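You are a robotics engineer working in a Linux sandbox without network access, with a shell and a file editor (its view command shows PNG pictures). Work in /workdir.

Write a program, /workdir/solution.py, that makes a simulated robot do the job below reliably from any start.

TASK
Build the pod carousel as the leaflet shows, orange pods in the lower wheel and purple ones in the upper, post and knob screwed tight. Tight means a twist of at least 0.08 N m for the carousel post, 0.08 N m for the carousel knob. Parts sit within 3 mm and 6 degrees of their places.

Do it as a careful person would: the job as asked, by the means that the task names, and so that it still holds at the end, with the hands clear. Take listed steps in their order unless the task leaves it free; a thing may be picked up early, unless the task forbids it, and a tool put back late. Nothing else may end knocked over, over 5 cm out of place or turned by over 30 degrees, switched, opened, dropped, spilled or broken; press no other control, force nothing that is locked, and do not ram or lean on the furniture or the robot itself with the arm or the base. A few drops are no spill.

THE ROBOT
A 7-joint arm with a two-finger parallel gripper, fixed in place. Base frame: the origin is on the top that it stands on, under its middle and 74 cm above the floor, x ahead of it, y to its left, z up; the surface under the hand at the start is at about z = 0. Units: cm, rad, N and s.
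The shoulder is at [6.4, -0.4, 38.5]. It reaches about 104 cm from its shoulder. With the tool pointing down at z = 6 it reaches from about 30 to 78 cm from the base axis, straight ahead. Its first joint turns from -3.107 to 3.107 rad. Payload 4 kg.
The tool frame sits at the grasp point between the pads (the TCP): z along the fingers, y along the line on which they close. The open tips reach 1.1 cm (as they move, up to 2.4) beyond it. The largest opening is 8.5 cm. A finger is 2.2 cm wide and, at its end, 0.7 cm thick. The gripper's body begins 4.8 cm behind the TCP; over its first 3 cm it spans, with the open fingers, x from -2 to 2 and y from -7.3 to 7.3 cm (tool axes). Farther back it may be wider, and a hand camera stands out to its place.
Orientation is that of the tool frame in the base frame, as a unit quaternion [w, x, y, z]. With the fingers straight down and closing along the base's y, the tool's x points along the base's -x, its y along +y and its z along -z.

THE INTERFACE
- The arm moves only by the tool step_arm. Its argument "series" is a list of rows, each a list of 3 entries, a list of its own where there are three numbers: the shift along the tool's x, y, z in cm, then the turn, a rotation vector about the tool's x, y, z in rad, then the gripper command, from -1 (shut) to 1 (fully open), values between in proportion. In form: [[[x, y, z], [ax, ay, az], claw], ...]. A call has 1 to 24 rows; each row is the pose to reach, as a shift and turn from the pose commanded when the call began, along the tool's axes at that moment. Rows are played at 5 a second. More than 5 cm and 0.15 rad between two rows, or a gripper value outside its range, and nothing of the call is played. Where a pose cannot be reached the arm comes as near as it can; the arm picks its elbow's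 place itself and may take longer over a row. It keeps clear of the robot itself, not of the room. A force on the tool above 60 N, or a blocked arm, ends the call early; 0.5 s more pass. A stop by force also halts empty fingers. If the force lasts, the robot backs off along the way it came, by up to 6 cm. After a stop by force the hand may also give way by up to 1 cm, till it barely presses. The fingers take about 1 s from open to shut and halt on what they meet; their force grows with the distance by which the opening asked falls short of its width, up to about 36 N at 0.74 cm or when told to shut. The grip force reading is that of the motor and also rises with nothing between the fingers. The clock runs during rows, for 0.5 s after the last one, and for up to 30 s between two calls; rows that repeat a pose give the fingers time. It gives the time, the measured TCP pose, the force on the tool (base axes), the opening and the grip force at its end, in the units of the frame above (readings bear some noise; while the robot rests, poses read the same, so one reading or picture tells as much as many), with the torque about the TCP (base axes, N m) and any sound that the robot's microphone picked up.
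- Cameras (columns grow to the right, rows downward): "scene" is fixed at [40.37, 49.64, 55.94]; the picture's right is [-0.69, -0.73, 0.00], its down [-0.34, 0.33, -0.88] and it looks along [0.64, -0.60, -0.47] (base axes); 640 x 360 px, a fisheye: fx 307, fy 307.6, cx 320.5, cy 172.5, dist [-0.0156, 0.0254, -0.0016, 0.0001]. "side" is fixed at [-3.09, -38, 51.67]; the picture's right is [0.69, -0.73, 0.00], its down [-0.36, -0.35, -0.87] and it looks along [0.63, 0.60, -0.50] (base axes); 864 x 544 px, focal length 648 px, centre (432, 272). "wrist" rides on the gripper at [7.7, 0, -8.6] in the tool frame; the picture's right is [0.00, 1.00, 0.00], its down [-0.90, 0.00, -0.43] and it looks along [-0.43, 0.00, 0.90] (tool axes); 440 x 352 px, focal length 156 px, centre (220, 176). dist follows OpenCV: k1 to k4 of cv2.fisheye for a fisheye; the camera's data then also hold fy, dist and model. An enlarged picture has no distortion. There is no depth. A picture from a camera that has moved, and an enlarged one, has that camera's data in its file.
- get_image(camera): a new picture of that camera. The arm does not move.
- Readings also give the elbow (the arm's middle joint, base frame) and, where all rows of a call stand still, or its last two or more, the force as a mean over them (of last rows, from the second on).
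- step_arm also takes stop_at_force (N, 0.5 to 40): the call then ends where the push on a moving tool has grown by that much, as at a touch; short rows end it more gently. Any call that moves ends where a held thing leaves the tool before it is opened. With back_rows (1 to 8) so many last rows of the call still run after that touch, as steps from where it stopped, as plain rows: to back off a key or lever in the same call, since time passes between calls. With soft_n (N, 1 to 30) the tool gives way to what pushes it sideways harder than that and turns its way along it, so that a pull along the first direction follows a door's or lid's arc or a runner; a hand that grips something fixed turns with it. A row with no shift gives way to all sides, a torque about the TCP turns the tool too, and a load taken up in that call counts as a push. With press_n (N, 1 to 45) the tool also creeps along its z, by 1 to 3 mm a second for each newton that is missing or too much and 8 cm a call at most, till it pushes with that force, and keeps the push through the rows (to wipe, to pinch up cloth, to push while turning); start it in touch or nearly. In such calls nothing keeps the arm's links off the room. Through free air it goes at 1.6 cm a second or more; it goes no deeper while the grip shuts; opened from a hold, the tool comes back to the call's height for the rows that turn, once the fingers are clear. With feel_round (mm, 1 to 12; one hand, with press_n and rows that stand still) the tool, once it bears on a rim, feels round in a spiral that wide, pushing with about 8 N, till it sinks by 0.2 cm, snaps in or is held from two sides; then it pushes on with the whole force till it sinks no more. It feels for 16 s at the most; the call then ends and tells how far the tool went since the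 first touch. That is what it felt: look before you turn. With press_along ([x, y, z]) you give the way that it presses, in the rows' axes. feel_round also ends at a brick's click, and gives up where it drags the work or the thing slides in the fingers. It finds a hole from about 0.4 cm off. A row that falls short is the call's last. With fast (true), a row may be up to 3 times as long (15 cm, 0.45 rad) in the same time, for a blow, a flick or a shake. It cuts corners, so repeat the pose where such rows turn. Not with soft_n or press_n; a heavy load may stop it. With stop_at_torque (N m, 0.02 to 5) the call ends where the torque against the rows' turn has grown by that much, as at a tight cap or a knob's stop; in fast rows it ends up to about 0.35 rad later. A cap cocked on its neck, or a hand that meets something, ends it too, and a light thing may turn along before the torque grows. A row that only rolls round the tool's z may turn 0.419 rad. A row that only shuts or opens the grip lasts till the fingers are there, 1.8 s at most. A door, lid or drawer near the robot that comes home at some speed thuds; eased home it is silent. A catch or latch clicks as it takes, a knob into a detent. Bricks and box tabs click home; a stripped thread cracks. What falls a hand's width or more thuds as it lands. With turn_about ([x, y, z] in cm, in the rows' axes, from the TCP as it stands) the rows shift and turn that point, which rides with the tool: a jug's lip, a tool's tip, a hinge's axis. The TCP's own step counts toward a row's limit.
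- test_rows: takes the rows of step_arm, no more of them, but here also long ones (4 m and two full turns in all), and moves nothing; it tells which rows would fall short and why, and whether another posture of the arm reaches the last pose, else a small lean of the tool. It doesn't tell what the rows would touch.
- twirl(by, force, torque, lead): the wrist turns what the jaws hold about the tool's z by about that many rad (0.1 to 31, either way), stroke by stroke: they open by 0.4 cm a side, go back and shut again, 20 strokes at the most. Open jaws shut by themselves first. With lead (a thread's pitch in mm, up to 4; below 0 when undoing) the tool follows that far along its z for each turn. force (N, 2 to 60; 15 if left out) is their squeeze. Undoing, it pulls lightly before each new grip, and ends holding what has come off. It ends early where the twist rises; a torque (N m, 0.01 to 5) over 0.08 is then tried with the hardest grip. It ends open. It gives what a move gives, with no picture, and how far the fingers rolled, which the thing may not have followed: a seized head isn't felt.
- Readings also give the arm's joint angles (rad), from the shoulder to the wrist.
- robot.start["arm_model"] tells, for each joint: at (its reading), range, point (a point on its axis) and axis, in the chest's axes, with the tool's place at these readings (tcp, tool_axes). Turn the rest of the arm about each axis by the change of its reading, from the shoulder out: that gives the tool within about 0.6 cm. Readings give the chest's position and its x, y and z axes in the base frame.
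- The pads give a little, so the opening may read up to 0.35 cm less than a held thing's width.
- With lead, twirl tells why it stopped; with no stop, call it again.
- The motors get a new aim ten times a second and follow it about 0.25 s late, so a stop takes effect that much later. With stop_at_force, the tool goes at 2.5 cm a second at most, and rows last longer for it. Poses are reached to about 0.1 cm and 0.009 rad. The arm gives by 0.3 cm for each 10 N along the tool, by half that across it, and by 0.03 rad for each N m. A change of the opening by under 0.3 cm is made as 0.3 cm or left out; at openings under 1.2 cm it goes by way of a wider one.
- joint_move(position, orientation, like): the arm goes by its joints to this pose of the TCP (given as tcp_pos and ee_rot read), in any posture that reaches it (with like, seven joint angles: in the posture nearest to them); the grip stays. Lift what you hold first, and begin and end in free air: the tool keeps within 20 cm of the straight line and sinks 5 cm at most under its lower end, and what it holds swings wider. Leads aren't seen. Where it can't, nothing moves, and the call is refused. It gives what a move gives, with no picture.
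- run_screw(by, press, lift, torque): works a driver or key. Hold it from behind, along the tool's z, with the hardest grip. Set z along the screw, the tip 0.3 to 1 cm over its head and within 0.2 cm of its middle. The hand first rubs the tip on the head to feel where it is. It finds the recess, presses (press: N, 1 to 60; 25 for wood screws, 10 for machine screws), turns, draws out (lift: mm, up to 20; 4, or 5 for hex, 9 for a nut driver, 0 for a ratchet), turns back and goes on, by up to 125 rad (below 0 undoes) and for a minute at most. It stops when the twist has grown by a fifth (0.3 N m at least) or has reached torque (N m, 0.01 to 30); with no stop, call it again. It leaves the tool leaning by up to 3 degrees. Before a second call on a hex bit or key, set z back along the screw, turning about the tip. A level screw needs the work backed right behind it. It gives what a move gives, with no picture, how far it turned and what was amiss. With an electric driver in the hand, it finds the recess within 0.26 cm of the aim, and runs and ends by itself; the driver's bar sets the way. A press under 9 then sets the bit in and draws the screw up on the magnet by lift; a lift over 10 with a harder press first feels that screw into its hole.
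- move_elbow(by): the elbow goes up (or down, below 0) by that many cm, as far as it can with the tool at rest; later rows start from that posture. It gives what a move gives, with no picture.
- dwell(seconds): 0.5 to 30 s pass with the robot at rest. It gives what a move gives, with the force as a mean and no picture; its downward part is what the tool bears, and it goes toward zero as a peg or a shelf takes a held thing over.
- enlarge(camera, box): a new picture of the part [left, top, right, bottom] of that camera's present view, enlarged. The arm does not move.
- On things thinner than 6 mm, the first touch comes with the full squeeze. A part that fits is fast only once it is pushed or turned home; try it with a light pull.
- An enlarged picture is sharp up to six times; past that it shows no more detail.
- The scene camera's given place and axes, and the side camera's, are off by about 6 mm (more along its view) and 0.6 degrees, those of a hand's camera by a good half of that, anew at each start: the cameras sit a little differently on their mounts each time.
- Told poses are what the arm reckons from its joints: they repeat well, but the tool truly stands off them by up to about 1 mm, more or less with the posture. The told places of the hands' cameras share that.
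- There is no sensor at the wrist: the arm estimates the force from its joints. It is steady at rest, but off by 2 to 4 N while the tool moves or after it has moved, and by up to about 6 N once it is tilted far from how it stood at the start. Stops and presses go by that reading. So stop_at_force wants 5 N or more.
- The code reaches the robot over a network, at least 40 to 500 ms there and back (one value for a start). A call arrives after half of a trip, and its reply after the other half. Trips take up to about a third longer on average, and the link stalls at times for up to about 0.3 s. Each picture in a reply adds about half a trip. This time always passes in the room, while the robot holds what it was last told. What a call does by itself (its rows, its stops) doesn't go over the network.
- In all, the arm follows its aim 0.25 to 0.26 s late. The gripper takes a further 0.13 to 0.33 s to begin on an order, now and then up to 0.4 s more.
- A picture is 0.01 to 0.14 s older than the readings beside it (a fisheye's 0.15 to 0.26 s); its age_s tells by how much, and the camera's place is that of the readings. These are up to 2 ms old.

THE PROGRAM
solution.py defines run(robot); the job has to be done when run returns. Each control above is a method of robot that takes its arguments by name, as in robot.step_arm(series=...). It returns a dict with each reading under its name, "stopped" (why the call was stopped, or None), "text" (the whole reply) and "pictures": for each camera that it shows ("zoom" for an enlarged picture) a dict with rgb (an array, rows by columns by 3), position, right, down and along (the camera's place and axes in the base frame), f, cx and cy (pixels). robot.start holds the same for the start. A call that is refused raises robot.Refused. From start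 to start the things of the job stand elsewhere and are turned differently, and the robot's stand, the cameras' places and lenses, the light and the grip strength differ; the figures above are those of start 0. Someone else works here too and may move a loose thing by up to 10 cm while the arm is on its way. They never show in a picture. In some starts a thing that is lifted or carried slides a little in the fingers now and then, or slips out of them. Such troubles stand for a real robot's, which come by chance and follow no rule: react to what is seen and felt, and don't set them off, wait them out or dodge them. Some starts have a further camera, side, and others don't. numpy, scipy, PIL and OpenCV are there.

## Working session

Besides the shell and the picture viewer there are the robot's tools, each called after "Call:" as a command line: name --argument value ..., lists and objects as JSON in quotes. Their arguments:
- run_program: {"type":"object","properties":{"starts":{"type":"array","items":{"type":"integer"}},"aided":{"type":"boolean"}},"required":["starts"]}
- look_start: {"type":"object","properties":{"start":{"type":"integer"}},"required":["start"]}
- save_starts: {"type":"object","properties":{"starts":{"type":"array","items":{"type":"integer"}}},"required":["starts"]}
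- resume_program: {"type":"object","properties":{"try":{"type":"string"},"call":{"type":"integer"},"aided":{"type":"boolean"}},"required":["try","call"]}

Start 0 reads:
time: 0.0
tcp_pos: [31.73, 28.37, 29.55]
ee_rot: [0.002, -0.001, 1.0, 0.0]
contact_force: [0.0, 0.0, 0.0]
torque: [0.0, 0.0, 0.0]
opening: 8.53
finger_force: 0.0
joint angles: [0.728, 0.309, -0.133, 1.88, 0.052, 0.955, 2.258]
elbow: [15.8, 8.0, 78.59]
chest position: [0.0, -0.01, 38.49]
chest axes: [[1.0, -0.0002, 0.0], [0.0002, 1.0, 0.0], [0.0, 0.0, 1.0]]
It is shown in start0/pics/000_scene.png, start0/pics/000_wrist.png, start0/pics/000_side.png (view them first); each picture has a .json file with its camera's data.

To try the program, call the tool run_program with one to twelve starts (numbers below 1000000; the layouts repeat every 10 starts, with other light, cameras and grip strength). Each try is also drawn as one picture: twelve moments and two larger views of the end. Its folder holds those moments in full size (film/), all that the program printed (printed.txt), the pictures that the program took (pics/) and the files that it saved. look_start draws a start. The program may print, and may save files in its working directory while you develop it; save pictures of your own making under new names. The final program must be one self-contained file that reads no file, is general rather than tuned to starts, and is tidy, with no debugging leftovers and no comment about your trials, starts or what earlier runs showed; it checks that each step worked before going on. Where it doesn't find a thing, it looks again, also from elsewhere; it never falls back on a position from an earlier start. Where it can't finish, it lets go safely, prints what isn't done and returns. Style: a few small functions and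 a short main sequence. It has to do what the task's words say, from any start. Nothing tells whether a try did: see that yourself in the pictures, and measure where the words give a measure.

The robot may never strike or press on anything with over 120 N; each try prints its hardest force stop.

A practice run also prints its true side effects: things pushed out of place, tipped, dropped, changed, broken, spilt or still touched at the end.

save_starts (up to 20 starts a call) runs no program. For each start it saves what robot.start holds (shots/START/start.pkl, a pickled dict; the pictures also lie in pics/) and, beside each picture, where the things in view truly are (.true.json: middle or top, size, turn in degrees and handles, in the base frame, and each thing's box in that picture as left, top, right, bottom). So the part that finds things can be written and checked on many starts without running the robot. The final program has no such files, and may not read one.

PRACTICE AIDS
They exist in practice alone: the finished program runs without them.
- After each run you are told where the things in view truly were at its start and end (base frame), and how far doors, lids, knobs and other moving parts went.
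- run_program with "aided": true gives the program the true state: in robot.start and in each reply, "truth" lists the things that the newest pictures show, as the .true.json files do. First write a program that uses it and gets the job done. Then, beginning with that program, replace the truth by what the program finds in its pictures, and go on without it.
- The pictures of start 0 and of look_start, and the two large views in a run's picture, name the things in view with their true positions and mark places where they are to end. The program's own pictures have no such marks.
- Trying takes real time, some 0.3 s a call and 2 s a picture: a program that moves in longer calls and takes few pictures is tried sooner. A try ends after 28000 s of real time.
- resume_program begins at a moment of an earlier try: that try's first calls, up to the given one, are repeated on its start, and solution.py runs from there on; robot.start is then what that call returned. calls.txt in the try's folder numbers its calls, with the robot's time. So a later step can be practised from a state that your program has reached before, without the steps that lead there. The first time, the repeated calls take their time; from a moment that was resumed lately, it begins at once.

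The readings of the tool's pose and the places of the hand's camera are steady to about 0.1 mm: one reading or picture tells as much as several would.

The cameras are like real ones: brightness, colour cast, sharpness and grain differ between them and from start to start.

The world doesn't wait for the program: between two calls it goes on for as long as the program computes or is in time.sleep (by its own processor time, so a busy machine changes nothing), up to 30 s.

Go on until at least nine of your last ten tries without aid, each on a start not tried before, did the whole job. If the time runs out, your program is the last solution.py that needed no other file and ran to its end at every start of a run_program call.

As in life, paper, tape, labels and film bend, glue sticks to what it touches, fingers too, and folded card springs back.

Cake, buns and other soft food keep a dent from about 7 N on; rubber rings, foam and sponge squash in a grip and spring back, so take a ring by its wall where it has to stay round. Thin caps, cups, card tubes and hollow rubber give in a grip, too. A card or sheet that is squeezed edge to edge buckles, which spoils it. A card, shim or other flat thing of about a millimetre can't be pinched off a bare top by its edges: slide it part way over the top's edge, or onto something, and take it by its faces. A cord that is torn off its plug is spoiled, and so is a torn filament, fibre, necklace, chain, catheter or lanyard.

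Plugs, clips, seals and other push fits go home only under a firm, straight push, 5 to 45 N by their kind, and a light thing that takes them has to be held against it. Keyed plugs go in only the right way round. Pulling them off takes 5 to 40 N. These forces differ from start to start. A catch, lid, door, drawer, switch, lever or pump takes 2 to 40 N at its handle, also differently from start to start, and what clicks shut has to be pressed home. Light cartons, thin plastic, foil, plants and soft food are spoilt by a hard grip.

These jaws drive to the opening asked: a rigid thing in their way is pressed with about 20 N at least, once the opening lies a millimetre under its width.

```bash
cd /workdir; ls -laR . | head -60; cat start0/pics/*.json; nproc; free -g; python3 -c "import cv2, numpy, scipy; print(cv2.__version__, numpy.__version__, scipy.__version__)"
```

```text
.:
total 16
drwxr-xr-x  4 agent agent 4096 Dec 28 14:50 .
drwxr-xr-x 22 root  root  4096 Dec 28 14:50 ..
drwxr-xr-x  2 agent agent 4096 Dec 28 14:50 pics
drwxr-xr-x  3 agent agent 4096 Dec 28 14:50 start0

./pics:
total 8
drwxr-xr-x 2 agent agent 4096 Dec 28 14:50 .
drwxr-xr-x 4 agent agent 4096 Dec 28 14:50 ..

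./start0:
total 12
drwxr-xr-x 3 agent agent 4096 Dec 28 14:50 .
drwxr-xr-x 4 agent agent 4096 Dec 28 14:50 ..
drwxr-xr-x 2 agent agent 4096 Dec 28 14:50 pics

./start0/pics:
total 1180
drwxr-xr-x 2 agent agent   4096 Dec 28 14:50 .
drwxr-xr-x 3 agent agent   4096 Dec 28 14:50 ..
-rw-r--r-- 1 agent agent    273 Jan  1  1970 000_scene.json
-rw-r--r-- 1 agent agent 332140 Jan  1  1970 000_scene.png
-rw-r--r-- 1 agent agent    195 Jan  1  1970 000_side.json
-rw-r--r-- 1 agent agent 614900 Jan  1  1970 000_side.png
-rw-r--r-- 1 agent agent    192 Jan  1  1970 000_wrist.json
-rw-r--r-- 1 agent agent 230088 Jan  1  1970 000_wrist.png
{"position": [40.37, 49.64, 55.94], "right": [-0.6865, -0.7271, 0.0], "down": [-0.3443, 0.3251, -0.8808], "along": [0.6404, -0.6047, -0.4736], "f": 307.0, "cx": 320.5, "cy": 172.5, "fy": 307.6, "dist": [-0.0156, 0.0254, -0.0016, 0.0001], "model": "fisheye", "age_s": 0.193}{"position": [-3.09, -38.0, 51.67], "right": [0.6884, -0.7253, 0.0], "down": [-0.3636, -0.3451, -0.8653], "along": [0.6276, 0.5957, -0.5013], "f": 648.0, "cx": 432.0, "cy": 272.0, "age_s": 0.111}{"position": [24.04, 28.31, 38.09], "right": [-0.0028, 1.0, 0.0004], "down": [0.9007, 0.0024, 0.4345], "along": [0.4345, 0.0016, -0.9007], "f": 156.0, "cx": 220.0, "cy": 176.0, "age_s": 0.109}2
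               total        used        free      shared  buff/cache   available
Mem:               3           0           3           0           0           3
Swap:              0           0           0
4.12.0 2.3.5 1.16.1
```

View /workdir/start0/pics/000_scene.png

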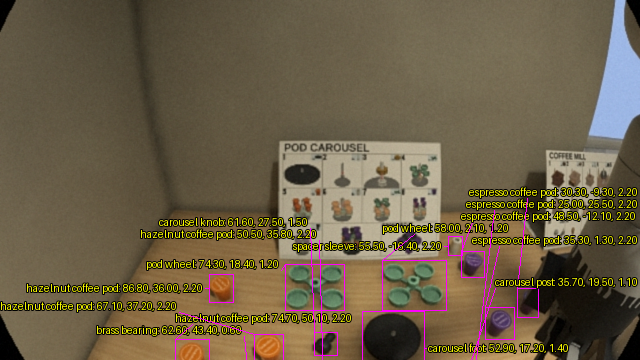

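View /workdir/start0/pics/000_wrist.png

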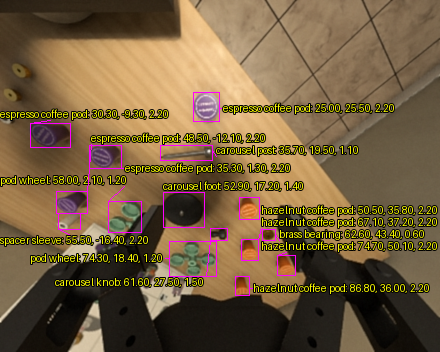

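View /workdir/start0/pics/000_side.png

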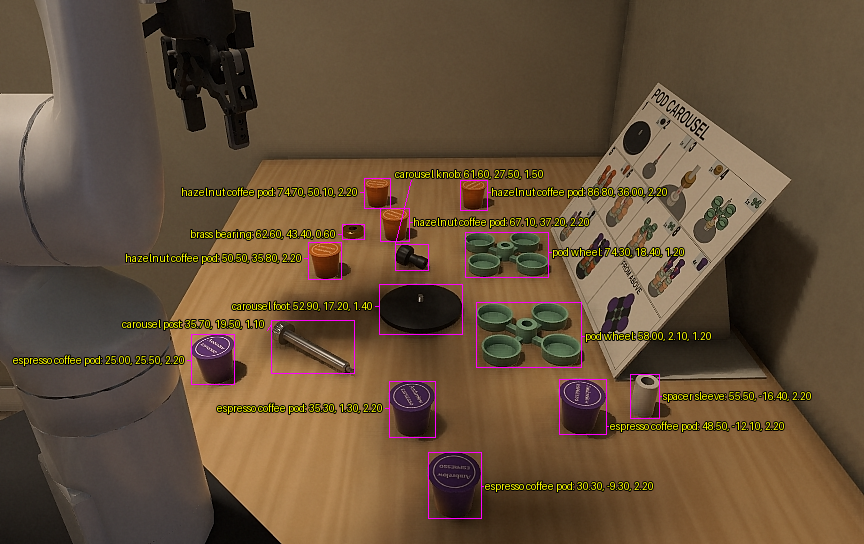

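Call:
save_starts --starts '[0,1,2,3,4,5,6,7,8,9,10,11,12,13,14,15,16,17,18,19]'

```text
shots/0: start.pkl, pics/000_scene.true.json, pics/000_wrist.true.json, pics/000_side.true.json
shots/1: start.pkl, pics/000_scene.true.json, pics/000_wrist.true.json, pics/000_side.true.json
shots/2: start.pkl, pics/000_scene.true.json, pics/000_wrist.true.json, pics/000_side.true.json
shots/3: start.pkl, pics/000_scene.true.json, pics/000_wrist.true.json, pics/000_side.true.json
shots/4: start.pkl, pics/000_scene.true.json, pics/000_wrist.true.json, pics/000_side.true.json
shots/5: start.pkl, pics/000_scene.true.json, pics/000_wrist.true.json, pics/000_side.true.json
shots/6: start.pkl, pics/000_scene.true.json, pics/000_wrist.true.json, pics/000_side.true.json
shots/7: start.pkl, pics/000_scene.true.json, pics/000_wrist.true.json, pics/000_side.true.json
shots/8: start.pkl, pics/000_scene.true.json, pics/000_wrist.true.json, pics/000_side.true.json
shots/9: start.pkl, pics/000_scene.true.json, pics/000_wrist.true.json, pics/000_side.true.json
shots/10: start.pkl, pics/000_scene.true.json, pics/000_wrist.true.json, pics/000_side.true.json
shots/11: start.pkl, pics/000_scene.true.json, pics/000_wrist.true.json, pics/000_side.true.json
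shots/12: start.pkl, pics/000_scene.true.json, pics/000_wrist.true.json, pics/000_side.true.json
shots/13: start.pkl, pics/000_scene.true.json, pics/000_wrist.true.json, pics/000_side.true.json
shots/14: start.pkl, pics/000_scene.true.json, pics/000_wrist.true.json, pics/000_side.true.json
shots/15: start.pkl, pics/000_scene.true.json, pics/000_wrist.true.json, pics/000_side.true.json
shots/16: start.pkl, pics/000_scene.true.json, pics/000_wrist.true.json, pics/000_side.true.json
shots/17: start.pkl, pics/000_scene.true.json, pics/000_wrist.true.json, pics/000_side.true.json
shots/18: start.pkl, pics/000_scene.true.json, pics/000_wrist.true.json, pics/000_side.true.json
shots/19: start.pkl, pics/000_scene.true.json, pics/000_wrist.true.json, pics/000_side.true.json
```

```bash
cd /workdir; ls shots/0 shots/0/pics; cat shots/0/pics/000_side.true.json; python3 -c "
import pickle
d=pickle.load(open('shots/0/start.pkl','rb'))
for k,v in d.items():
    if k=='pictures':
        for c,p in v.items(): print(c,{a:(b if a!='rgb' else b.shape) for a,b in p.items()})
    else: print(k,v)
"
```

```text
shots/0:
pics
start.pkl

shots/0/pics:
000_scene.json
000_scene.png
000_scene.true.json
000_side.json
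000_side.png
000_side.true.json
000_wrist.json
000_wrist.png
000_wrist.true.json
{"time_s": 0.0, "things": [{"name": "carousel foot", "centre": [52.9, 17.2, 1.4], "size": [12.0, 12.0, 2.8], "yaw": -134.0, "tilt": 0, "foot_top_z": [0.0, 2.8], "box": [379, 284, 462, 334]}, {"name": "brass bearing", "centre": [62.6, 43.4, 0.6], "size": [3.8, 3.8, 1.2], "yaw": 23.0, "tilt": 0, "foot_top_z": [0.0, 1.2], "box": [342, 224, 364, 239]}, {"name": "spacer sleeve", "centre": [55.5, -16.4, 2.2], "size": [2.6, 2.6, 4.4], "yaw": 103.0, "tilt": 0, "foot_top_z": [0.0, 4.4], "box": [630, 374, 659, 418]}, {"name": "pod wheel", "centre": [74.3, 18.4, 1.2], "size": [16.2, 16.0, 2.4], "yaw": -90.0, "tilt": 0, "foot_top_z": [0.0, 2.4], "box": [465, 232, 548, 277]}, {"name": "hazelnut coffee pod", "centre": [86.8, 36.0, 2.2], "size": [4.9, 4.8, 4.4], "yaw": 4.0, "tilt": 0, "foot_top_z": [0.0, 4.4], "box": [460, 180, 487, 210]}, {"name": "hazelnut coffee pod", "centre": [74.7, 50.1, 2.2], "size": [4.9, 4.8, 4.4], "yaw": 119.0, "tilt": 0, "foot_top_z": [0.0, 4.4], "box": [364, 178, 390, 208]}, {"name": "hazelnut coffee pod", "centre": [67.1, 37.2, 2.2], "size": [4.9, 4.8, 4.4], "yaw": -85.0, "tilt": 0, "foot_top_z": [0.0, 4.4], "box": [380, 208, 409, 241]}, {"name": "hazelnut coffee pod", "centre": [50.5, 35.8, 2.2], "size": [4.9, 4.8, 4.4], "yaw": 111.0, "tilt": 0, "foot_top_z": [0.0, 4.4], "box": [308, 242, 341, 279]}, {"name": "pod wheel", "centre": [58.0, 2.1, 1.2], "size": [16.2, 16.0, 2.4], "yaw": -90.0, "tilt": 0, "foot_top_z": [0.0, 2.4], "box": [476, 302, 581, 367]}, {"name": "espresso coffee pod", "centre": [35.3, 1.3, 2.2], "size": [4.9, 4.8, 4.4], "yaw": -113.0, "tilt": 0, "foot_top_z": [0.0, 4.4], "box": [389, 381, 435, 437]}, {"name": "espresso coffee pod", "centre": [48.5, -12.1, 2.2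], "size": [4.9, 4.8, 4.4], "yaw": -151.0, "tilt": 0, "foot_top_z": [0.0, 4.4], "box": [559, 379, 606, 434]}, {"name": "espresso coffee pod", "centre": [25.0, 25.5, 2.2], "size": [4.9, 4.8, 4.4], "yaw": -85.0, "tilt": 0, "foot_top_z": [0.0, 4.4], "box": [191, 334, 234, 384]}, {"name": "espresso coffee pod", "centre": [30.3, -9.3, 2.2], "size": [4.9, 4.8, 4.4], "yaw": 129.0, "tilt": 0, "foot_top_z": [0.0, 4.4], "box": [428, 452, 481, 518]}, {"name": "carousel post", "centre": [35.7, 19.5, 1.1], "size": [3.0, 3.0, 13.1], "yaw": -82.0, "tilt": 94, "foot_top_z": [-0.9, 3.1], "box": [271, 320, 354, 373]}, {"name": "carousel knob", "centre": [61.6, 27.5, 1.5], "size": [3.4, 3.4, 4.8], "yaw": -74.0, "tilt": 78, "foot_top_z": [-0.7, 3.6], "box": [395, 244, 428, 270]}]}stopped None
text time: 0.0
tcp_pos: [31.73, 28.37, 29.55]
ee_rot: [0.002, -0.001, 1.0, 0.0]
contact_force: [0.0, 0.0, 0.0]
torque: [0.0, 0.0, 0.0]
opening: 8.53
finger_force: 0.0
joint angles: [0.728, 0.309, -0.133, 1.88, 0.052, 0.955, 2.258]
elbow: [15.8, 8.0, 78.59]
chest position: [0.0, -0.01, 38.49]
chest axes: [[1.0, -0.0002, 0.0], [0.0002, 1.0, 0.0], [0.0, 0.0, 1.0]]
time 0.0
tcp_pos [31.73, 28.37, 29.55]
ee_rot [0.002, -0.001, 1.0, 0.0]
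contact_force [0.0, 0.0, 0.0]
torque [0.0, 0.0, 0.0]
opening 8.53
finger_force 0.0
joint angles [0.728, 0.309, -0.133, 1.88, 0.052, 0.955, 2.258]
elbow [15.8, 8.0, 78.59]
chest position [0.0, -0.01, 38.49]
chest axes [[1.0, -0.0002, 0.0], [0.0002, 1.0, 0.0], [0.0, 0.0, 1.0]]
scene {'position': array([40.37, 49.64, 55.94]), 'right': array([-0.6865, -0.7271,  0.    ]), 'down': array([-0.3443,  0.3251, -0.8808]), 'along': array([ 0.6404, -0.6047, -0.4736]), 'f': 307.0, 'cx': 320.5, 'cy': 172.5, 'fy': 307.6, 'dist': array([-0.0156,  0.0254, -0.0016,  0.0001]), 'model': 'fisheye', 'age_s': 0.193, 'rgb': (360, 640, 3)}
wrist {'position': array([24.04, 28.31, 38.09]), 'right': array([-2.8e-03,  1.0e+00,  4.0e-04]), 'down': array([0.9007, 0.0024, 0.4345]), 'along': array([ 0.4345,  0.0016, -0.9007]), 'f': 156.0, 'cx': 220.0, 'cy': 176.0, 'age_s': 0.109, 'rgb': (352, 440, 3)}
side {'position': array([ -3.09, -38.  ,  51.67]), 'right': array([ 0.6884, -0.7253,  0.    ]), 'down': array([-0.3636, -0.3451, -0.8653]), 'along': array([ 0.6276,  0.5957, -0.5013]), 'f': 648.0, 'cx': 432.0, 'cy': 272.0, 'age_s': 0.111, 'rgb': (544, 864, 3)}
arm_model {'at': [0.72798, 0.30857, -0.13299, 1.8792, 0.05201, 0.95452, 2.25915], 'range': [[-3.05433, 3.05433], [-2.19911, 2.19911], [-3.05433, 3.05433], [0.03491, 2.53073], [-3.05433, 3.05433], [-2.04204, 2.04204], [-3.05433, 3.05433]], 'point': [[6.0, 0.0, -12.83], [6.36, -0.4, 0.0], [11.55, 3.38, 20.05], [15.84, 8.05, 40.12], [26.17, 21.63, 28.14], [31.66, 28.33, 22.03], [31.7, 28.35, 5.29]], 'axis': [[0.0, 0.0, 1.0], [-0.6654, 0.7465, 0.0], [-0.2268, -0.2021, -0.9527], [-0.7539, 0.6558, 0.0403], [-0.5187, -0.6317, 0.5761], [-0.7738, 0.6334, -0.0022], [-0.0032, -0.0004, 1.0]], 'slides': [False, False, False, False, False, False, False], 'tcp': [31.74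, 28.36, -8.92], 'tool_axes': [[-1.0, -0.0023, -0.0032], [-0.0023, 1.0, 0.0004], [0.0032, 0.0004, -1.0]]}
```

```bash
cd /workdir; python3 -c "
import pickle, json, cv2, numpy as np
for s in range(20):
    d=pickle.load(open(f'shots/{s}/start.pkl','rb'))
    print('---',s,d['tcp_pos'],d['ee_rot'],d['chest position'],list(d['pictures']), [(c,p['rgb'].shape,p['f'],p['position'].tolist()) for c,p in d['pictures'].items()])
    if s<11:
        th={}
        for c in d['pictures']:
            for t in json.load(open(f'shots/{s}/pics/000_{c}.true.json'))['things']:
                th[(t['name'],tuple(t['centre']))]=t
        for k in sorted(th):
            t=th[k]; print('   ',t['name'],t['centre'],t['size'],t['yaw'],t['tilt'], 'r=%.0f'%np.hypot(*t['centre'][:2]), {a:b for a,b in t.items() if a not in ('name','centre','size','yaw','tilt','box','foot_top_z')})
"
```

```text
--- 0 [31.73, 28.37, 29.55] [0.002, -0.001, 1.0, 0.0] [0.0, -0.01, 38.49] ['scene', 'wrist', 'side'] [('scene', (360, 640, 3), 307.0, [40.37, 49.64, 55.94]), ('wrist', (352, 440, 3), 156.0, [24.04, 28.31, 38.09]), ('side', (544, 864, 3), 648.0, [-3.09, -38.0, 51.67])]
    brass bearing [62.6, 43.4, 0.6] [3.8, 3.8, 1.2] 23.0 0 r=76 {}
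    carousel foot [52.9, 17.2, 1.4] [12.0, 12.0, 2.8] -134.0 0 r=56 {}
    carousel knob [61.6, 27.5, 1.5] [3.4, 3.4, 4.8] -74.0 78 r=67 {}
    carousel post [35.7, 19.5, 1.1] [3.0, 3.0, 13.1] -82.0 94 r=41 {}
    espresso coffee pod [25.0, 25.5, 2.2] [4.9, 4.8, 4.4] -85.0 0 r=36 {}
    espresso coffee pod [30.3, -9.3, 2.2] [4.9, 4.8, 4.4] 129.0 0 r=32 {}
    espresso coffee pod [35.3, 1.3, 2.2] [4.9, 4.8, 4.4] -113.0 0 r=35 {}
    espresso coffee pod [48.5, -12.1, 2.2] [4.9, 4.8, 4.4] -151.0 0 r=50 {}
    hazelnut coffee pod [50.5, 35.8, 2.2] [4.9, 4.8, 4.4] 111.0 0 r=62 {}
    hazelnut coffee pod [67.1, 37.2, 2.2] [4.9, 4.8, 4.4] -85.0 0 r=77 {}
    hazelnut coffee pod [74.7, 50.1, 2.2] [4.9, 4.8, 4.4] 119.0 0 r=90 {}
    hazelnut coffee pod [86.8, 36.0, 2.2] [4.9, 4.8, 4.4] 4.0 0 r=94 {}
    pod wheel [58.0, 2.1, 1.2] [16.2, 16.0, 2.4] -90.0 0 r=58 {}
    pod wheel [74.3, 18.4, 1.2] [16.2, 16.0, 2.4] -90.0 0 r=77 {}
    spacer sleeve [55.5, -16.4, 2.2] [2.6, 2.6, 4.4] 103.0 0 r=58 {}
--- 1 [54.34, -1.93, 34.27] [0.001, -0.001, 1.0, 0.0] [0.01, -0.01, 38.47] ['scene', 'wrist', 'side'] [('scene', (360, 640, 3), 307.0, [40.15, 49.48, 56.0]), ('wrist', (352, 440, 3), 156.0, [46.62, -1.97, 42.8]), ('side', (544, 864, 3), 747.3, [-15.28, -86.73, 62.53])]
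    brass bearing [78.1, 23.0, 0.6] [3.8, 3.8, 1.2] -4.0 0 r=81 {}
    carousel foot [51.3, 12.0, 1.4] [12.0, 12.0, 2.8] -141.0 0 r=53 {}
    carousel knob [60.5, 29.4, 1.5] [3.4, 3.4, 4.8] 136.0 78 r=67 {}
    carousel leaflet [72.5, -10.3, 13.3] [42.0, 19.3, 26.5] -135.0 0 r=73 {}
    carousel post [36.3, 21.4, 1.1] [3.0, 3.0, 13.1] 175.0 94 r=42 {}
    espresso coffee pod [22.8, 19.1, 2.2] [4.9, 4.8, 4.4] 87.0 0 r=30 {}
    espresso coffee pod [26.1, -20.2, 2.2] [4.9, 4.8, 4.4] 141.0 0 r=33 {}
    espresso coffee pod [27.1, 3.2, 2.2] [4.9, 4.8, 4.4] -122.0 0 r=27 {}
    espresso coffee pod [44.5, -23.1, 2.2] [4.9, 4.8, 4.4] 160.0 0 r=50 {}
    hazelnut coffee pod [47.4, 42.7, 2.2] [4.9, 4.8, 4.4] -48.0 0 r=64 {}
    hazelnut coffee pod [47.6, 26.4, 2.2] [4.9, 4.8, 4.4] -31.0 0 r=54 {}
    hazelnut coffee pod [62.1, 42.2, 2.2] [4.9, 4.8, 4.4] 44.0 0 r=75 {}
    hazelnut coffee pod [80.3, 44.6, 2.2] [4.9, 4.8, 4.4] -35.0 0 r=92 {}
    pod wheel [50.9, -5.0, 1.2] [16.2, 16.0, 2.4] -90.0 0 r=51 {}
    pod wheel [67.2, 11.3, 1.2] [16.2, 16.0, 2.4] -90.0 0 r=68 {}
    spacer sleeve [26.1, -8.9, 2.2] [2.6, 2.6, 4.4] -101.0 0 r=28 {}
--- 2 [55.97, -11.24, 25.88] [0.001, 0.001, 1.0, 0.0] [-0.01, 0.01, 38.48] ['scene', 'wrist', 'side'] [('scene', (360, 640, 3), 307.0, [22.32, 49.93, 71.73]), ('wrist', (352, 440, 3), 156.0, [48.27, -11.2, 34.44]), ('side', (544, 864, 3), 692.4, [14.6, -58.34, 37.54])]
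    brass bearing [74.1, 46.9, 0.6] [3.8, 3.8, 1.2] -169.0 0 r=88 {}
    carousel foot [52.8, 22.6, 1.4] [12.0, 12.0, 2.8] -133.0 0 r=57 {}
    carousel knob [45.0, 34.1, 1.5] [3.4, 3.4, 4.8] 151.0 78 r=56 {}
    carousel leaflet [76.1, 0.3, 13.3] [42.0, 19.3, 26.5] -135.0 0 r=76 {}
    carousel post [34.9, -7.9, 1.1] [3.0, 3.0, 13.1] -123.0 94 r=36 {}
    espresso coffee pod [26.7, 11.4, 2.2] [4.9, 4.8, 4.4] 157.0 0 r=29 {}
    espresso coffee pod [30.7, 22.6, 2.2] [4.9, 4.8, 4.4] 89.0 0 r=38 {}
    espresso coffee pod [36.2, 29.0, 2.2] [4.9, 4.8, 4.4] 13.0 0 r=46 {}
    espresso coffee pod [52.0, -16.5, 2.2] [4.9, 4.8, 4.4] -122.0 0 r=55 {}
    hazelnut coffee pod [51.7, 39.5, 2.2] [4.9, 4.8, 4.4] -140.0 0 r=65 {}
    hazelnut coffee pod [59.9, 34.5, 2.2] [4.9, 4.8, 4.4] -168.0 0 r=69 {}
    hazelnut coffee pod [63.2, 50.3, 2.2] [4.9, 4.8, 4.4] 164.0 0 r=81 {}
    hazelnut coffee pod [86.0, 43.8, 2.2] [4.9, 4.8, 4.4] -154.0 0 r=97 {}
    pod wheel [53.5, 4.9, 1.2] [16.2, 16.0, 2.4] -98.0 0 r=54 {}
    pod wheel [70.7, 21.9, 1.2] [16.2, 16.0, 2.4] -90.0 0 r=74 {}
    spacer sleeve [37.9, 16.2, 2.2] [2.6, 2.6, 4.4] 26.0 0 r=41 {}
--- 3 [30.54, 36.9, 31.33] [0.0, 0.0, 1.0, 0.0] [-0.01, 0.02, 38.49] ['scene', 'wrist', 'side'] [('scene', (360, 640, 3), 307.0, [39.86, 64.45, 56.08]), ('wrist', (352, 440, 3), 156.0, [22.87, 36.89, 39.88]), ('side', (544, 864, 3), 687.0, [11.87, -61.84, 38.55])]
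    brass bearing [49.7, 49.3, 0.6] [3.8, 3.8, 1.2] -158.0 0 r=70 {}
    carousel foot [52.0, 20.8, 1.4] [12.0, 12.0, 2.8] -132.0 0 r=56 {}
    carousel knob [61.1, 43.9, 1.5] [3.4, 3.4, 4.8] -29.0 78 r=75 {}
    carousel post [38.7, 13.2, 1.1] [3.0, 3.0, 13.1] -21.0 94 r=41 {}
    espresso coffee pod [24.8, 15.0, 2.2] [4.9, 4.8, 4.4] -45.0 0 r=29 {}
    espresso coffee pod [25.3, 2.4, 2.2] [4.9, 4.8, 4.4] -27.0 0 r=25 {}
    espresso coffee pod [29.7, 24.6, 2.2] [4.9, 4.8, 4.4] -115.0 0 r=39 {}
    espresso coffee pod [35.6, -17.7, 2.2] [4.9, 4.8, 4.4] 88.0 0 r=40 {}
    hazelnut coffee pod [38.6, 29.1, 2.2] [4.9, 4.8, 4.4] 80.0 0 r=48 {}
    hazelnut coffee pod [72.9, 37.4, 2.2] [4.9, 4.8, 4.4] 139.0 0 r=82 {}
    hazelnut coffee pod [80.9, 35.0, 2.2] [4.9, 4.8, 4.4] -22.0 0 r=88 {}
    hazelnut coffee pod [90.3, 27.7, 2.2] [4.9, 4.8, 4.4] 166.0 0 r=94 {}
    pod wheel [44.5, -1.1, 1.2] [16.2, 16.0, 2.4] 39.0 0 r=45 {}
    pod wheel [67.2, 18.4, 1.2] [16.2, 16.0, 2.4] -90.0 0 r=70 {}
    spacer sleeve [33.5, -10.2, 2.2] [2.6, 2.6, 4.4] -44.0 0 r=35 {}
--- 4 [37.91, -30.56, 24.12] [0.0, 0.0, 1.0, 0.0] [0.01, -0.0, 38.48] ['scene', 'wrist', 'side'] [('scene', (360, 640, 3), 307.0, [21.81, -64.54, 55.9]), ('wrist', (352, 440, 3), 156.0, [30.2, -30.56, 32.68]), ('side', (544, 864, 3), 747.3, [81.19, -89.93, 35.0])]
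    brass bearing [12.6, 30.9, 0.6] [3.8, 3.8, 1.2] 110.0 0 r=33 {}
    carousel foot [39.7, -3.9, 1.4] [12.0, 12.0, 2.8] -42.0 0 r=40 {}
    carousel knob [28.4, 4.6, 1.5] [3.4, 3.4, 4.8] -121.0 78 r=29 {}
    carousel post [24.5, -14.0, 1.1] [3.0, 3.0, 13.1] -59.0 94 r=28 {}
    espresso coffee pod [36.2, -22.1, 2.2] [4.9, 4.8, 4.4] 82.0 0 r=42 {}
    espresso coffee pod [44.4, -16.6, 2.2] [4.9, 4.8, 4.4] -157.0 0 r=47 {}
    espresso coffee pod [46.2, -28.9, 2.2] [4.9, 4.8, 4.4] 22.0 0 r=54 {}
    espresso coffee pod [65.1, -38.3, 2.2] [4.9, 4.8, 4.4] -39.0 0 r=76 {}
    hazelnut coffee pod [15.9, 16.4, 2.2] [4.9, 4.8, 4.4] -19.0 0 r=23 {}
    hazelnut coffee pod [21.6, 0.7, 2.2] [4.9, 4.8, 4.4] 99.0 0 r=22 {}
    hazelnut coffee pod [22.3, 24.5, 2.2] [4.9, 4.8, 4.4] 41.0 0 r=33 {}
    hazelnut coffee pod [32.4, 31.2, 2.2] [4.9, 4.8, 4.4] 163.0 0 r=45 {}
    pod wheel [41.7, 14.1, 1.2] [16.2, 16.0, 2.4] 0.0 0 r=44 {}
    pod wheel [58.0, -2.1, 1.2] [16.2, 16.0, 2.4] 0.0 0 r=58 {}
    spacer sleeve [70.3, -21.2, 2.2] [2.6, 2.6, 4.4] -7.0 0 r=73 {}
    thumb nut [71.4, -41.7, 0.7] [2.4, 2.4, 1.4] 135.0 0 r=83 {}
--- 5 [1.09, -45.94, 32.56] [0.0, 0.0, 1.0, 0.0] [0.01, -0.0, 38.49] ['scene', 'wrist', 'side'] [('scene', (360, 640, 3), 307.0, [39.93, -64.57, 55.83]), ('wrist', (352, 440, 3), 156.0, [-6.6, -45.98, 41.12]), ('side', (544, 864, 3), 697.4, [-31.77, 27.16, 48.96])]
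    brass bearing [38.3, -78.0, 0.6] [3.8, 3.8, 1.2] -26.0 0 r=87 {}
    carousel foot [16.2, -51.3, 1.4] [12.0, 12.0, 2.8] 127.0 0 r=54 {}
    carousel knob [28.4, -83.2, 1.5] [3.4, 3.4, 4.8] 97.0 78 r=88 {}
    carousel leaflet [-10.3, -73.5, 13.3] [42.0, 19.3, 26.5] 135.0 0 r=74 {}
    carousel post [-6.6, -22.1, 1.1] [3.0, 3.0, 13.1] 108.0 94 r=23 {}
    espresso coffee pod [-22.1, -43.4, 2.2] [4.9, 4.8, 4.4] -97.0 0 r=49 {}
    espresso coffee pod [-11.2, -30.3, 2.2] [4.9, 4.8, 4.4] 145.0 0 r=32 {}
    espresso coffee pod [7.1, -34.7, 2.2] [4.9, 4.8, 4.4] 30.0 0 r=35 {}
    espresso coffee pod [12.1, -23.7, 2.2] [4.9, 4.8, 4.4] -111.0 0 r=27 {}
    hazelnut coffee pod [25.2, -40.9, 2.2] [4.9, 4.8, 4.4] -30.0 0 r=48 {}
    hazelnut coffee pod [33.7, -54.1, 2.2] [4.9, 4.8, 4.4] 84.0 0 r=64 {}
    hazelnut coffee pod [42.0, -57.8, 2.2] [4.9, 4.8, 4.4] -74.0 0 r=71 {}
    hazelnut coffee pod [46.7, -71.6, 2.2] [4.9, 4.8, 4.4] -96.0 0 r=85 {}
    pod wheel [-3.5, -49.3, 1.2] [16.2, 16.0, 2.4] 176.0 0 r=49 {}
    pod wheel [11.3, -67.2, 1.2] [16.2, 16.0, 2.4] -180.0 0 r=68 {}
    spacer sleeve [-14.7, -36.1, 2.2] [2.6, 2.6, 4.4] -77.0 0 r=39 {}
--- 6 [29.35, 41.42, 32.58] [0.0, 0.0, 1.0, 0.0] [0.0, -0.0, 38.47] ['scene', 'wrist', 'side'] [('scene', (360, 640, 3), 307.0, [40.36, 49.89, 71.76]), ('wrist', (352, 440, 3), 156.0, [21.66, 41.42, 41.14]), ('side', (544, 864, 3), 684.1, [-17.58, -35.7, 52.72])]
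    brass bearing [89.4, 12.0, 0.6] [3.8, 3.8, 1.2] 97.0 0 r=90 {}
    carousel foot [52.3, 11.2, 1.4] [12.0, 12.0, 2.8] -129.0 0 r=53 {}
    carousel knob [43.0, 27.8, 1.5] [3.4, 3.4, 4.8] 22.0 78 r=51 {}
    carousel post [31.9, -1.0, 1.1] [3.0, 3.0, 13.1] 57.0 94 r=32 {}
    espresso coffee pod [27.4, -17.1, 2.2] [4.9, 4.8, 4.4] -117.0 0 r=32 {}
    espresso coffee pod [34.1, 17.7, 2.2] [4.9, 4.8, 4.4] -88.0 0 r=38 {}
    espresso coffee pod [34.8, -11.8, 2.2] [4.9, 4.8, 4.4] 160.0 0 r=37 {}
    espresso coffee pod [38.5, -19.9, 2.2] [4.9, 4.8, 4.4] -148.0 0 r=43 {}
    hazelnut coffee pod [48.6, 45.6, 2.2] [4.9, 4.8, 4.4] 2.0 0 r=67 {}
    hazelnut coffee pod [56.9, 25.9, 2.2] [4.9, 4.8, 4.4] -92.0 0 r=63 {}
    hazelnut coffee pod [63.0, 47.8, 2.2] [4.9, 4.8, 4.4] 79.0 0 r=79 {}
    hazelnut coffee pod [86.5, 30.8, 2.2] [4.9, 4.8, 4.4] 171.0 0 r=92 {}
    pod wheel [50.9, -5.0, 1.2] [16.2, 16.0, 2.4] -90.0 0 r=51 {}
    pod wheel [67.2, 11.3, 1.2] [16.2, 16.0, 2.4] -90.0 0 r=68 {}
    spacer sleeve [30.4, 11.5, 2.2] [2.6, 2.6, 4.4] 61.0 0 r=33 {}
--- 7 [46.02, 0.66, 34.7] [0.001, 0.001, 1.0, 0.0] [0.01, 0.0, 38.48] ['scene', 'wrist', 'side'] [('scene', (360, 640, 3), 307.0, [5.09, 49.59, 55.81]), ('wrist', (352, 440, 3), 156.0, [38.31, 0.67, 43.25]), ('side', (544, 864, 3), 747.3, [-16.93, -34.65, 37.18])]
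    brass bearing [77.0, 40.5, 0.6] [3.8, 3.8, 1.2] 153.0 0 r=87 {}
    carousel foot [52.5, 10.4, 1.4] [12.0, 12.0, 2.8] -157.0 0 r=54 {}
    carousel knob [46.2, 22.8, 1.5] [3.4, 3.4, 4.8] -170.0 78 r=52 {}
    carousel leaflet [72.3, -12.1, 13.3] [42.0, 19.3, 26.5] -134.0 0 r=73 {}
    carousel post [45.3, 39.4, 1.1] [3.0, 3.0, 13.1] -60.0 94 r=60 {}
    espresso coffee pod [16.4, 6.9, 2.2] [4.9, 4.8, 4.4] 114.0 0 r=18 {}
    espresso coffee pod [28.9, -4.2, 2.2] [4.9, 4.8, 4.4] -32.0 0 r=29 {}
    espresso coffee pod [34.9, -16.0, 2.2] [4.9, 4.8, 4.4] -156.0 0 r=38 {}
    espresso coffee pod [37.6, 20.2, 2.2] [4.9, 4.8, 4.4] 124.0 0 r=43 {}
    hazelnut coffee pod [57.7, 27.5, 2.2] [4.9, 4.8, 4.4] 112.0 0 r=64 {}
    hazelnut coffee pod [61.4, 46.1, 2.2] [4.9, 4.8, 4.4] -7.0 0 r=77 {}
    hazelnut coffee pod [72.8, 29.1, 2.2] [4.9, 4.8, 4.4] 165.0 0 r=78 {}
    hazelnut coffee pod [85.0, 16.4, 2.2] [4.9, 4.8, 4.4] -154.0 0 r=87 {}
    pod wheel [50.9, -5.0, 1.2] [16.2, 16.0, 2.4] -90.0 0 r=51 {}
    pod wheel [67.2, 11.3, 1.2] [16.2, 16.0, 2.4] -90.0 0 r=68 {}
    spacer sleeve [42.4, -19.6, 2.2] [2.6, 2.6, 4.4] -13.0 0 r=47 {}
--- 8 [50.34, -20.55, 32.46] [0.0, 0.001, 1.0, 0.0] [-0.01, -0.01, 38.48] ['scene', 'wrist', 'side'] [('scene', (360, 640, 3), 307.0, [21.8, -49.45, 56.2]), ('wrist', (352, 440, 3), 156.0, [42.63, -20.56, 41.0]), ('side', (544, 864, 3), 635.0, [-14.28, -42.04, 44.24])]
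    brass bearing [62.8, 41.7, 0.6] [3.8, 3.8, 1.2] -133.0 0 r=75 {}
    carousel foot [48.3, 18.2, 1.4] [12.0, 12.0, 2.8] -127.0 0 r=52 {}
    carousel knob [54.7, 31.4, 1.5] [3.4, 3.4, 4.8] -65.0 78 r=63 {}
    carousel leaflet [71.2, -5.8, 13.3] [42.0, 19.3, 26.5] -134.0 0 r=71 {}
    carousel post [28.0, 6.9, 1.1] [3.0, 3.0, 13.1] -174.0 94 r=29 {}
    espresso coffee pod [23.8, 24.3, 2.2] [4.9, 4.8, 4.4] -145.0 0 r=34 {}
    espresso coffee pod [31.0, -1.7, 2.2] [4.9, 4.8, 4.4] 40.0 0 r=31 {}
    espresso coffee pod [34.1, -8.9, 2.2] [4.9, 4.8, 4.4] 152.0 0 r=35 {}
    espresso coffee pod [41.0, 33.8, 2.2] [4.9, 4.8, 4.4] -160.0 0 r=53 {}
    hazelnut coffee pod [34.3, 16.4, 2.2] [4.9, 4.8, 4.4] 136.0 0 r=38 {}
    hazelnut coffee pod [70.0, 34.1, 2.2] [4.9, 4.8, 4.4] -137.0 0 r=78 {}
    hazelnut coffee pod [80.9, 32.5, 2.2] [4.9, 4.8, 4.4] -121.0 0 r=87 {}
    hazelnut coffee pod [90.1, 28.2, 2.2] [4.9, 4.8, 4.4] 120.0 0 r=94 {}
    pod wheel [50.9, 2.1, 1.2] [16.2, 16.0, 2.4] -90.0 0 r=51 {}
    pod wheel [69.0, 22.5, 1.2] [16.2, 16.0, 2.4] -76.0 0 r=73 {}
    spacer sleeve [19.9, 10.9, 2.2] [2.6, 2.6, 4.4] -113.0 0 r=23 {}
--- 9 [54.98, -14.35, 32.61] [0.0, -0.001, 1.0, 0.0] [0.0, 0.0, 38.47] ['scene', 'wrist', 'side'] [('scene', (360, 640, 3), 307.0, [5.5, -50.05, 71.96]), ('wrist', (352, 440, 3), 156.0, [47.25, -14.36, 41.11]), ('side', (544, 864, 3), 696.5, [86.95, -85.04, 35.31])]
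    brass bearing [17.1, 21.8, 0.6] [3.8, 3.8, 1.2] 60.0 0 r=28 {}
    carousel foot [42.4, -6.9, 1.4] [12.0, 12.0, 2.8] -33.0 0 r=43 {}
    carousel knob [27.2, -9.9, 1.5] [3.4, 3.4, 4.8] -44.0 78 r=29 {}
    carousel leaflet [64.6, 20.2, 13.3] [42.0, 19.3, 26.5] -45.0 0 r=68 {}
    carousel post [24.6, -0.2, 1.1] [3.0, 3.0, 13.1] 138.0 94 r=25 {}
    espresso coffee pod [45.0, -27.4, 2.2] [4.9, 4.8, 4.4] 48.0 0 r=53 {}
    espresso coffee pod [51.9, -33.2, 2.2] [4.9, 4.8, 4.4] -37.0 0 r=62 {}
    espresso coffee pod [64.8, -36.4, 2.2] [4.9, 4.8, 4.4] -61.0 0 r=74 {}
    espresso coffee pod [79.3, -3.0, 2.2] [4.9, 4.8, 4.4] 179.0 0 r=79 {}
    hazelnut coffee pod [17.0, 1.3, 2.2] [4.9, 4.8, 4.4] 128.0 0 r=17 {}
    hazelnut coffee pod [20.7, 9.3, 2.2] [4.9, 4.8, 4.4] -129.0 0 r=23 {}
    hazelnut coffee pod [29.5, 34.9, 2.2] [4.9, 4.8, 4.4] -40.0 0 r=46 {}
    hazelnut coffee pod [34.5, -17.9, 2.2] [4.9, 4.8, 4.4] -160.0 0 r=39 {}
    pod wheel [37.4, 15.5, 1.2] [16.2, 16.0, 2.4] -61.0 0 r=40 {}
    pod wheel [62.2, -8.1, 1.2] [16.2, 16.0, 2.4] 24.0 0 r=63 {}
    spacer sleeve [50.0, -16.3, 2.2] [2.6, 2.6, 4.4] 163.0 0 r=53 {}
--- 10 [47.78, 25.9, 34.82] [0.0, 0.0, 1.0, 0.0] [-0.0, 0.0, 38.49] ['scene', 'wrist', 'side'] [('scene', (360, 640, 3), 307.0, [40.28, 49.51, 56.05]), ('wrist', (352, 440, 3), 156.0, [40.13, 25.89, 43.39]), ('side', (544, 864, 3), 650.8, [5.54, -47.37, 47.52])]
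    brass bearing [62.6, 43.4, 0.6] [3.8, 3.8, 1.2] 23.0 0 r=76 {}
    carousel foot [52.9, 17.2, 1.4] [12.0, 12.0, 2.8] -134.0 0 r=56 {}
    carousel knob [61.6, 27.5, 1.5] [3.4, 3.4, 4.8] -74.0 78 r=67 {}
    carousel post [35.7, 19.5, 1.1] [3.0, 3.0, 13.1] -82.0 94 r=41 {}
    espresso coffee pod [25.0, 25.5, 2.2] [4.9, 4.8, 4.4] -85.0 0 r=36 {}
    espresso coffee pod [30.3, -9.3, 2.2] [4.9, 4.8, 4.4] 129.0 0 r=32 {}
    espresso coffee pod [35.3, 1.3, 2.2] [4.9, 4.8, 4.4] -113.0 0 r=35 {}
    espresso coffee pod [48.5, -12.1, 2.2] [4.9, 4.8, 4.4] -151.0 0 r=50 {}
    hazelnut coffee pod [50.5, 35.8, 2.2] [4.9, 4.8, 4.4] 111.0 0 r=62 {}
    hazelnut coffee pod [67.1, 37.2, 2.2] [4.9, 4.8, 4.4] -85.0 0 r=77 {}
    hazelnut coffee pod [74.7, 50.1, 2.2] [4.9, 4.8, 4.4] 119.0 0 r=90 {}
    hazelnut coffee pod [86.8, 36.0, 2.2] [4.9, 4.8, 4.4] 4.0 0 r=94 {}
    pod wheel [58.0, 2.1, 1.2] [16.2, 16.0, 2.4] -90.0 0 r=58 {}
    pod wheel [74.3, 18.4, 1.2] [16.2, 16.0, 2.4] -90.0 0 r=77 {}
    spacer sleeve [55.5, -16.4, 2.2] [2.6, 2.6, 4.4] 103.0 0 r=58 {}
--- 11 [55.19, -19.05, 28.93] [0.0, 0.0, 1.0, 0.0] [0.0, 0.01, 38.47] ['scene', 'wrist', 'side'] [('scene', (360, 640, 3), 307.0, [5.22, 50.1, 71.68]), ('wrist', (352, 440, 3), 156.0, [47.48, -19.04, 37.48]), ('side', (544, 864, 3), 704.0, [-5.51, -58.4, 36.93])]
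--- 12 [46.97, 13.24, 26.06] [0.001, 0.001, 1.0, 0.0] [-0.01, -0.0, 38.49] ['scene', 'wrist', 'side'] [('scene', (360, 640, 3), 307.0, [22.19, 49.49, 56.01]), ('wrist', (352, 440, 3), 156.0, [39.28, 13.29, 34.62]), ('side', (544, 864, 3), 627.6, [10.68, -52.06, 51.58])]
--- 13 [54.37, 0.43, 24.96] [0.001, 0.0, 1.0, 0.0] [-0.01, 0.0, 38.49] ['scene', 'wrist', 'side'] [('scene', (360, 640, 3), 307.0, [40.34, 49.79, 55.79]), ('wrist', (352, 440, 3), 156.0, [46.68, 0.42, 33.55]), ('side', (544, 864, 3), 710.7, [-15.2, -43.55, 46.82])]
--- 14 [50.37, -1.01, 29.08] [0.001, 0.0, 1.0, 0.0] [0.01, 0.0, 38.46] ['scene', 'wrist', 'side'] [('scene', (360, 640, 3), 307.0, [40.44, -49.77, 71.92]), ('wrist', (352, 440, 3), 156.0, [42.66, -1.03, 37.61]), ('side', (544, 864, 3), 700.8, [92.71, -80.79, 42.62])]
--- 15 [35.19, -30.76, 29.59] [0.0, 0.0, 1.0, 0.001] [-0.0, -0.01, 38.49] ['scene', 'wrist', 'side'] [('scene', (360, 640, 3), 307.0, [39.63, -50.14, 71.78]), ('wrist', (352, 440, 3), 156.0, [27.48, -30.77, 38.16]), ('side', (544, 864, 3), 694.5, [-38.06, 27.49, 32.46])]
--- 16 [46.79, -27.67, 32.9] [0.0, 0.0, 1.0, 0.0] [0.01, -0.0, 38.49] ['scene', 'wrist', 'side'] [('scene', (360, 640, 3), 307.0, [4.92, -49.48, 55.96]), ('wrist', (352, 440, 3), 156.0, [39.08, -27.64, 41.45]), ('side', (544, 864, 3), 644.4, [-0.71, -52.29, 53.0])]
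--- 17 [52.37, 19.79, 24.49] [0.0, 0.0, 1.0, 0.0] [-0.0, -0.0, 38.49] ['scene', 'wrist', 'side'] [('scene', (360, 640, 3), 307.0, [4.76, -64.57, 71.89]), ('wrist', (352, 440, 3), 156.0, [44.69, 19.8, 33.09]), ('side', (544, 864, 3), 701.6, [-8.56, -40.69, 45.94])]
--- 18 [44.84, 29.25, 27.0] [0.0, 0.0, 1.0, 0.0] [0.0, 0.0, 38.49] ['scene', 'wrist', 'side'] [('scene', (360, 640, 3), 307.0, [21.77, -49.46, 56.19]), ('wrist', (352, 440, 3), 156.0, [37.14, 29.23, 35.56]), ('side', (544, 864, 3), 714.7, [6.13, -51.82, 48.24])]
--- 19 [51.93, -9.15, 26.18] [0.0, -0.001, 1.0, -0.001] [0.01, -0.01, 38.49] ['scene', 'wrist', 'side'] [('scene', (360, 640, 3), 307.0, [39.72, -64.81, 71.78]), ('wrist', (352, 440, 3), 156.0, [44.22, -9.16, 34.75]), ('side', (544, 864, 3), 747.3, [40.22, -95.05, 47.16])]
```

```bash
cd /workdir; mkdir -p tmp; python3 -c "
import pickle, json, cv2, numpy as np
def mont(cam, ss, w, h, cols, name):
    ims=[]
    for s in ss:
        d=pickle.load(open(f'shots/{s}/start.pkl','rb'))
        im=cv2.resize(d['pictures'][cam]['rgb'][:,:,::-1],(w,h),interpolation=cv2.INTER_AREA).copy()
        cv2.putText(im,str(s),(5,25),0,0.9,(0,255,255),2); ims.append(im)
    while len(ims)%cols: ims.append(ims[0]*0)
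    cv2.imwrite(name,np.vstack([np.hstack(ims[i:i+cols]) for i in range(0,len(ims),cols)]))
mont('side',range(1,10),640,403,3,'tmp/m_side.png')
mont('scene',range(0,12),640,360,3,'tmp/m_scene.png')
mont('wrist',range(0,12),440,352,4,'tmp/m_wrist.png')
"
```

```text
(no output)
```

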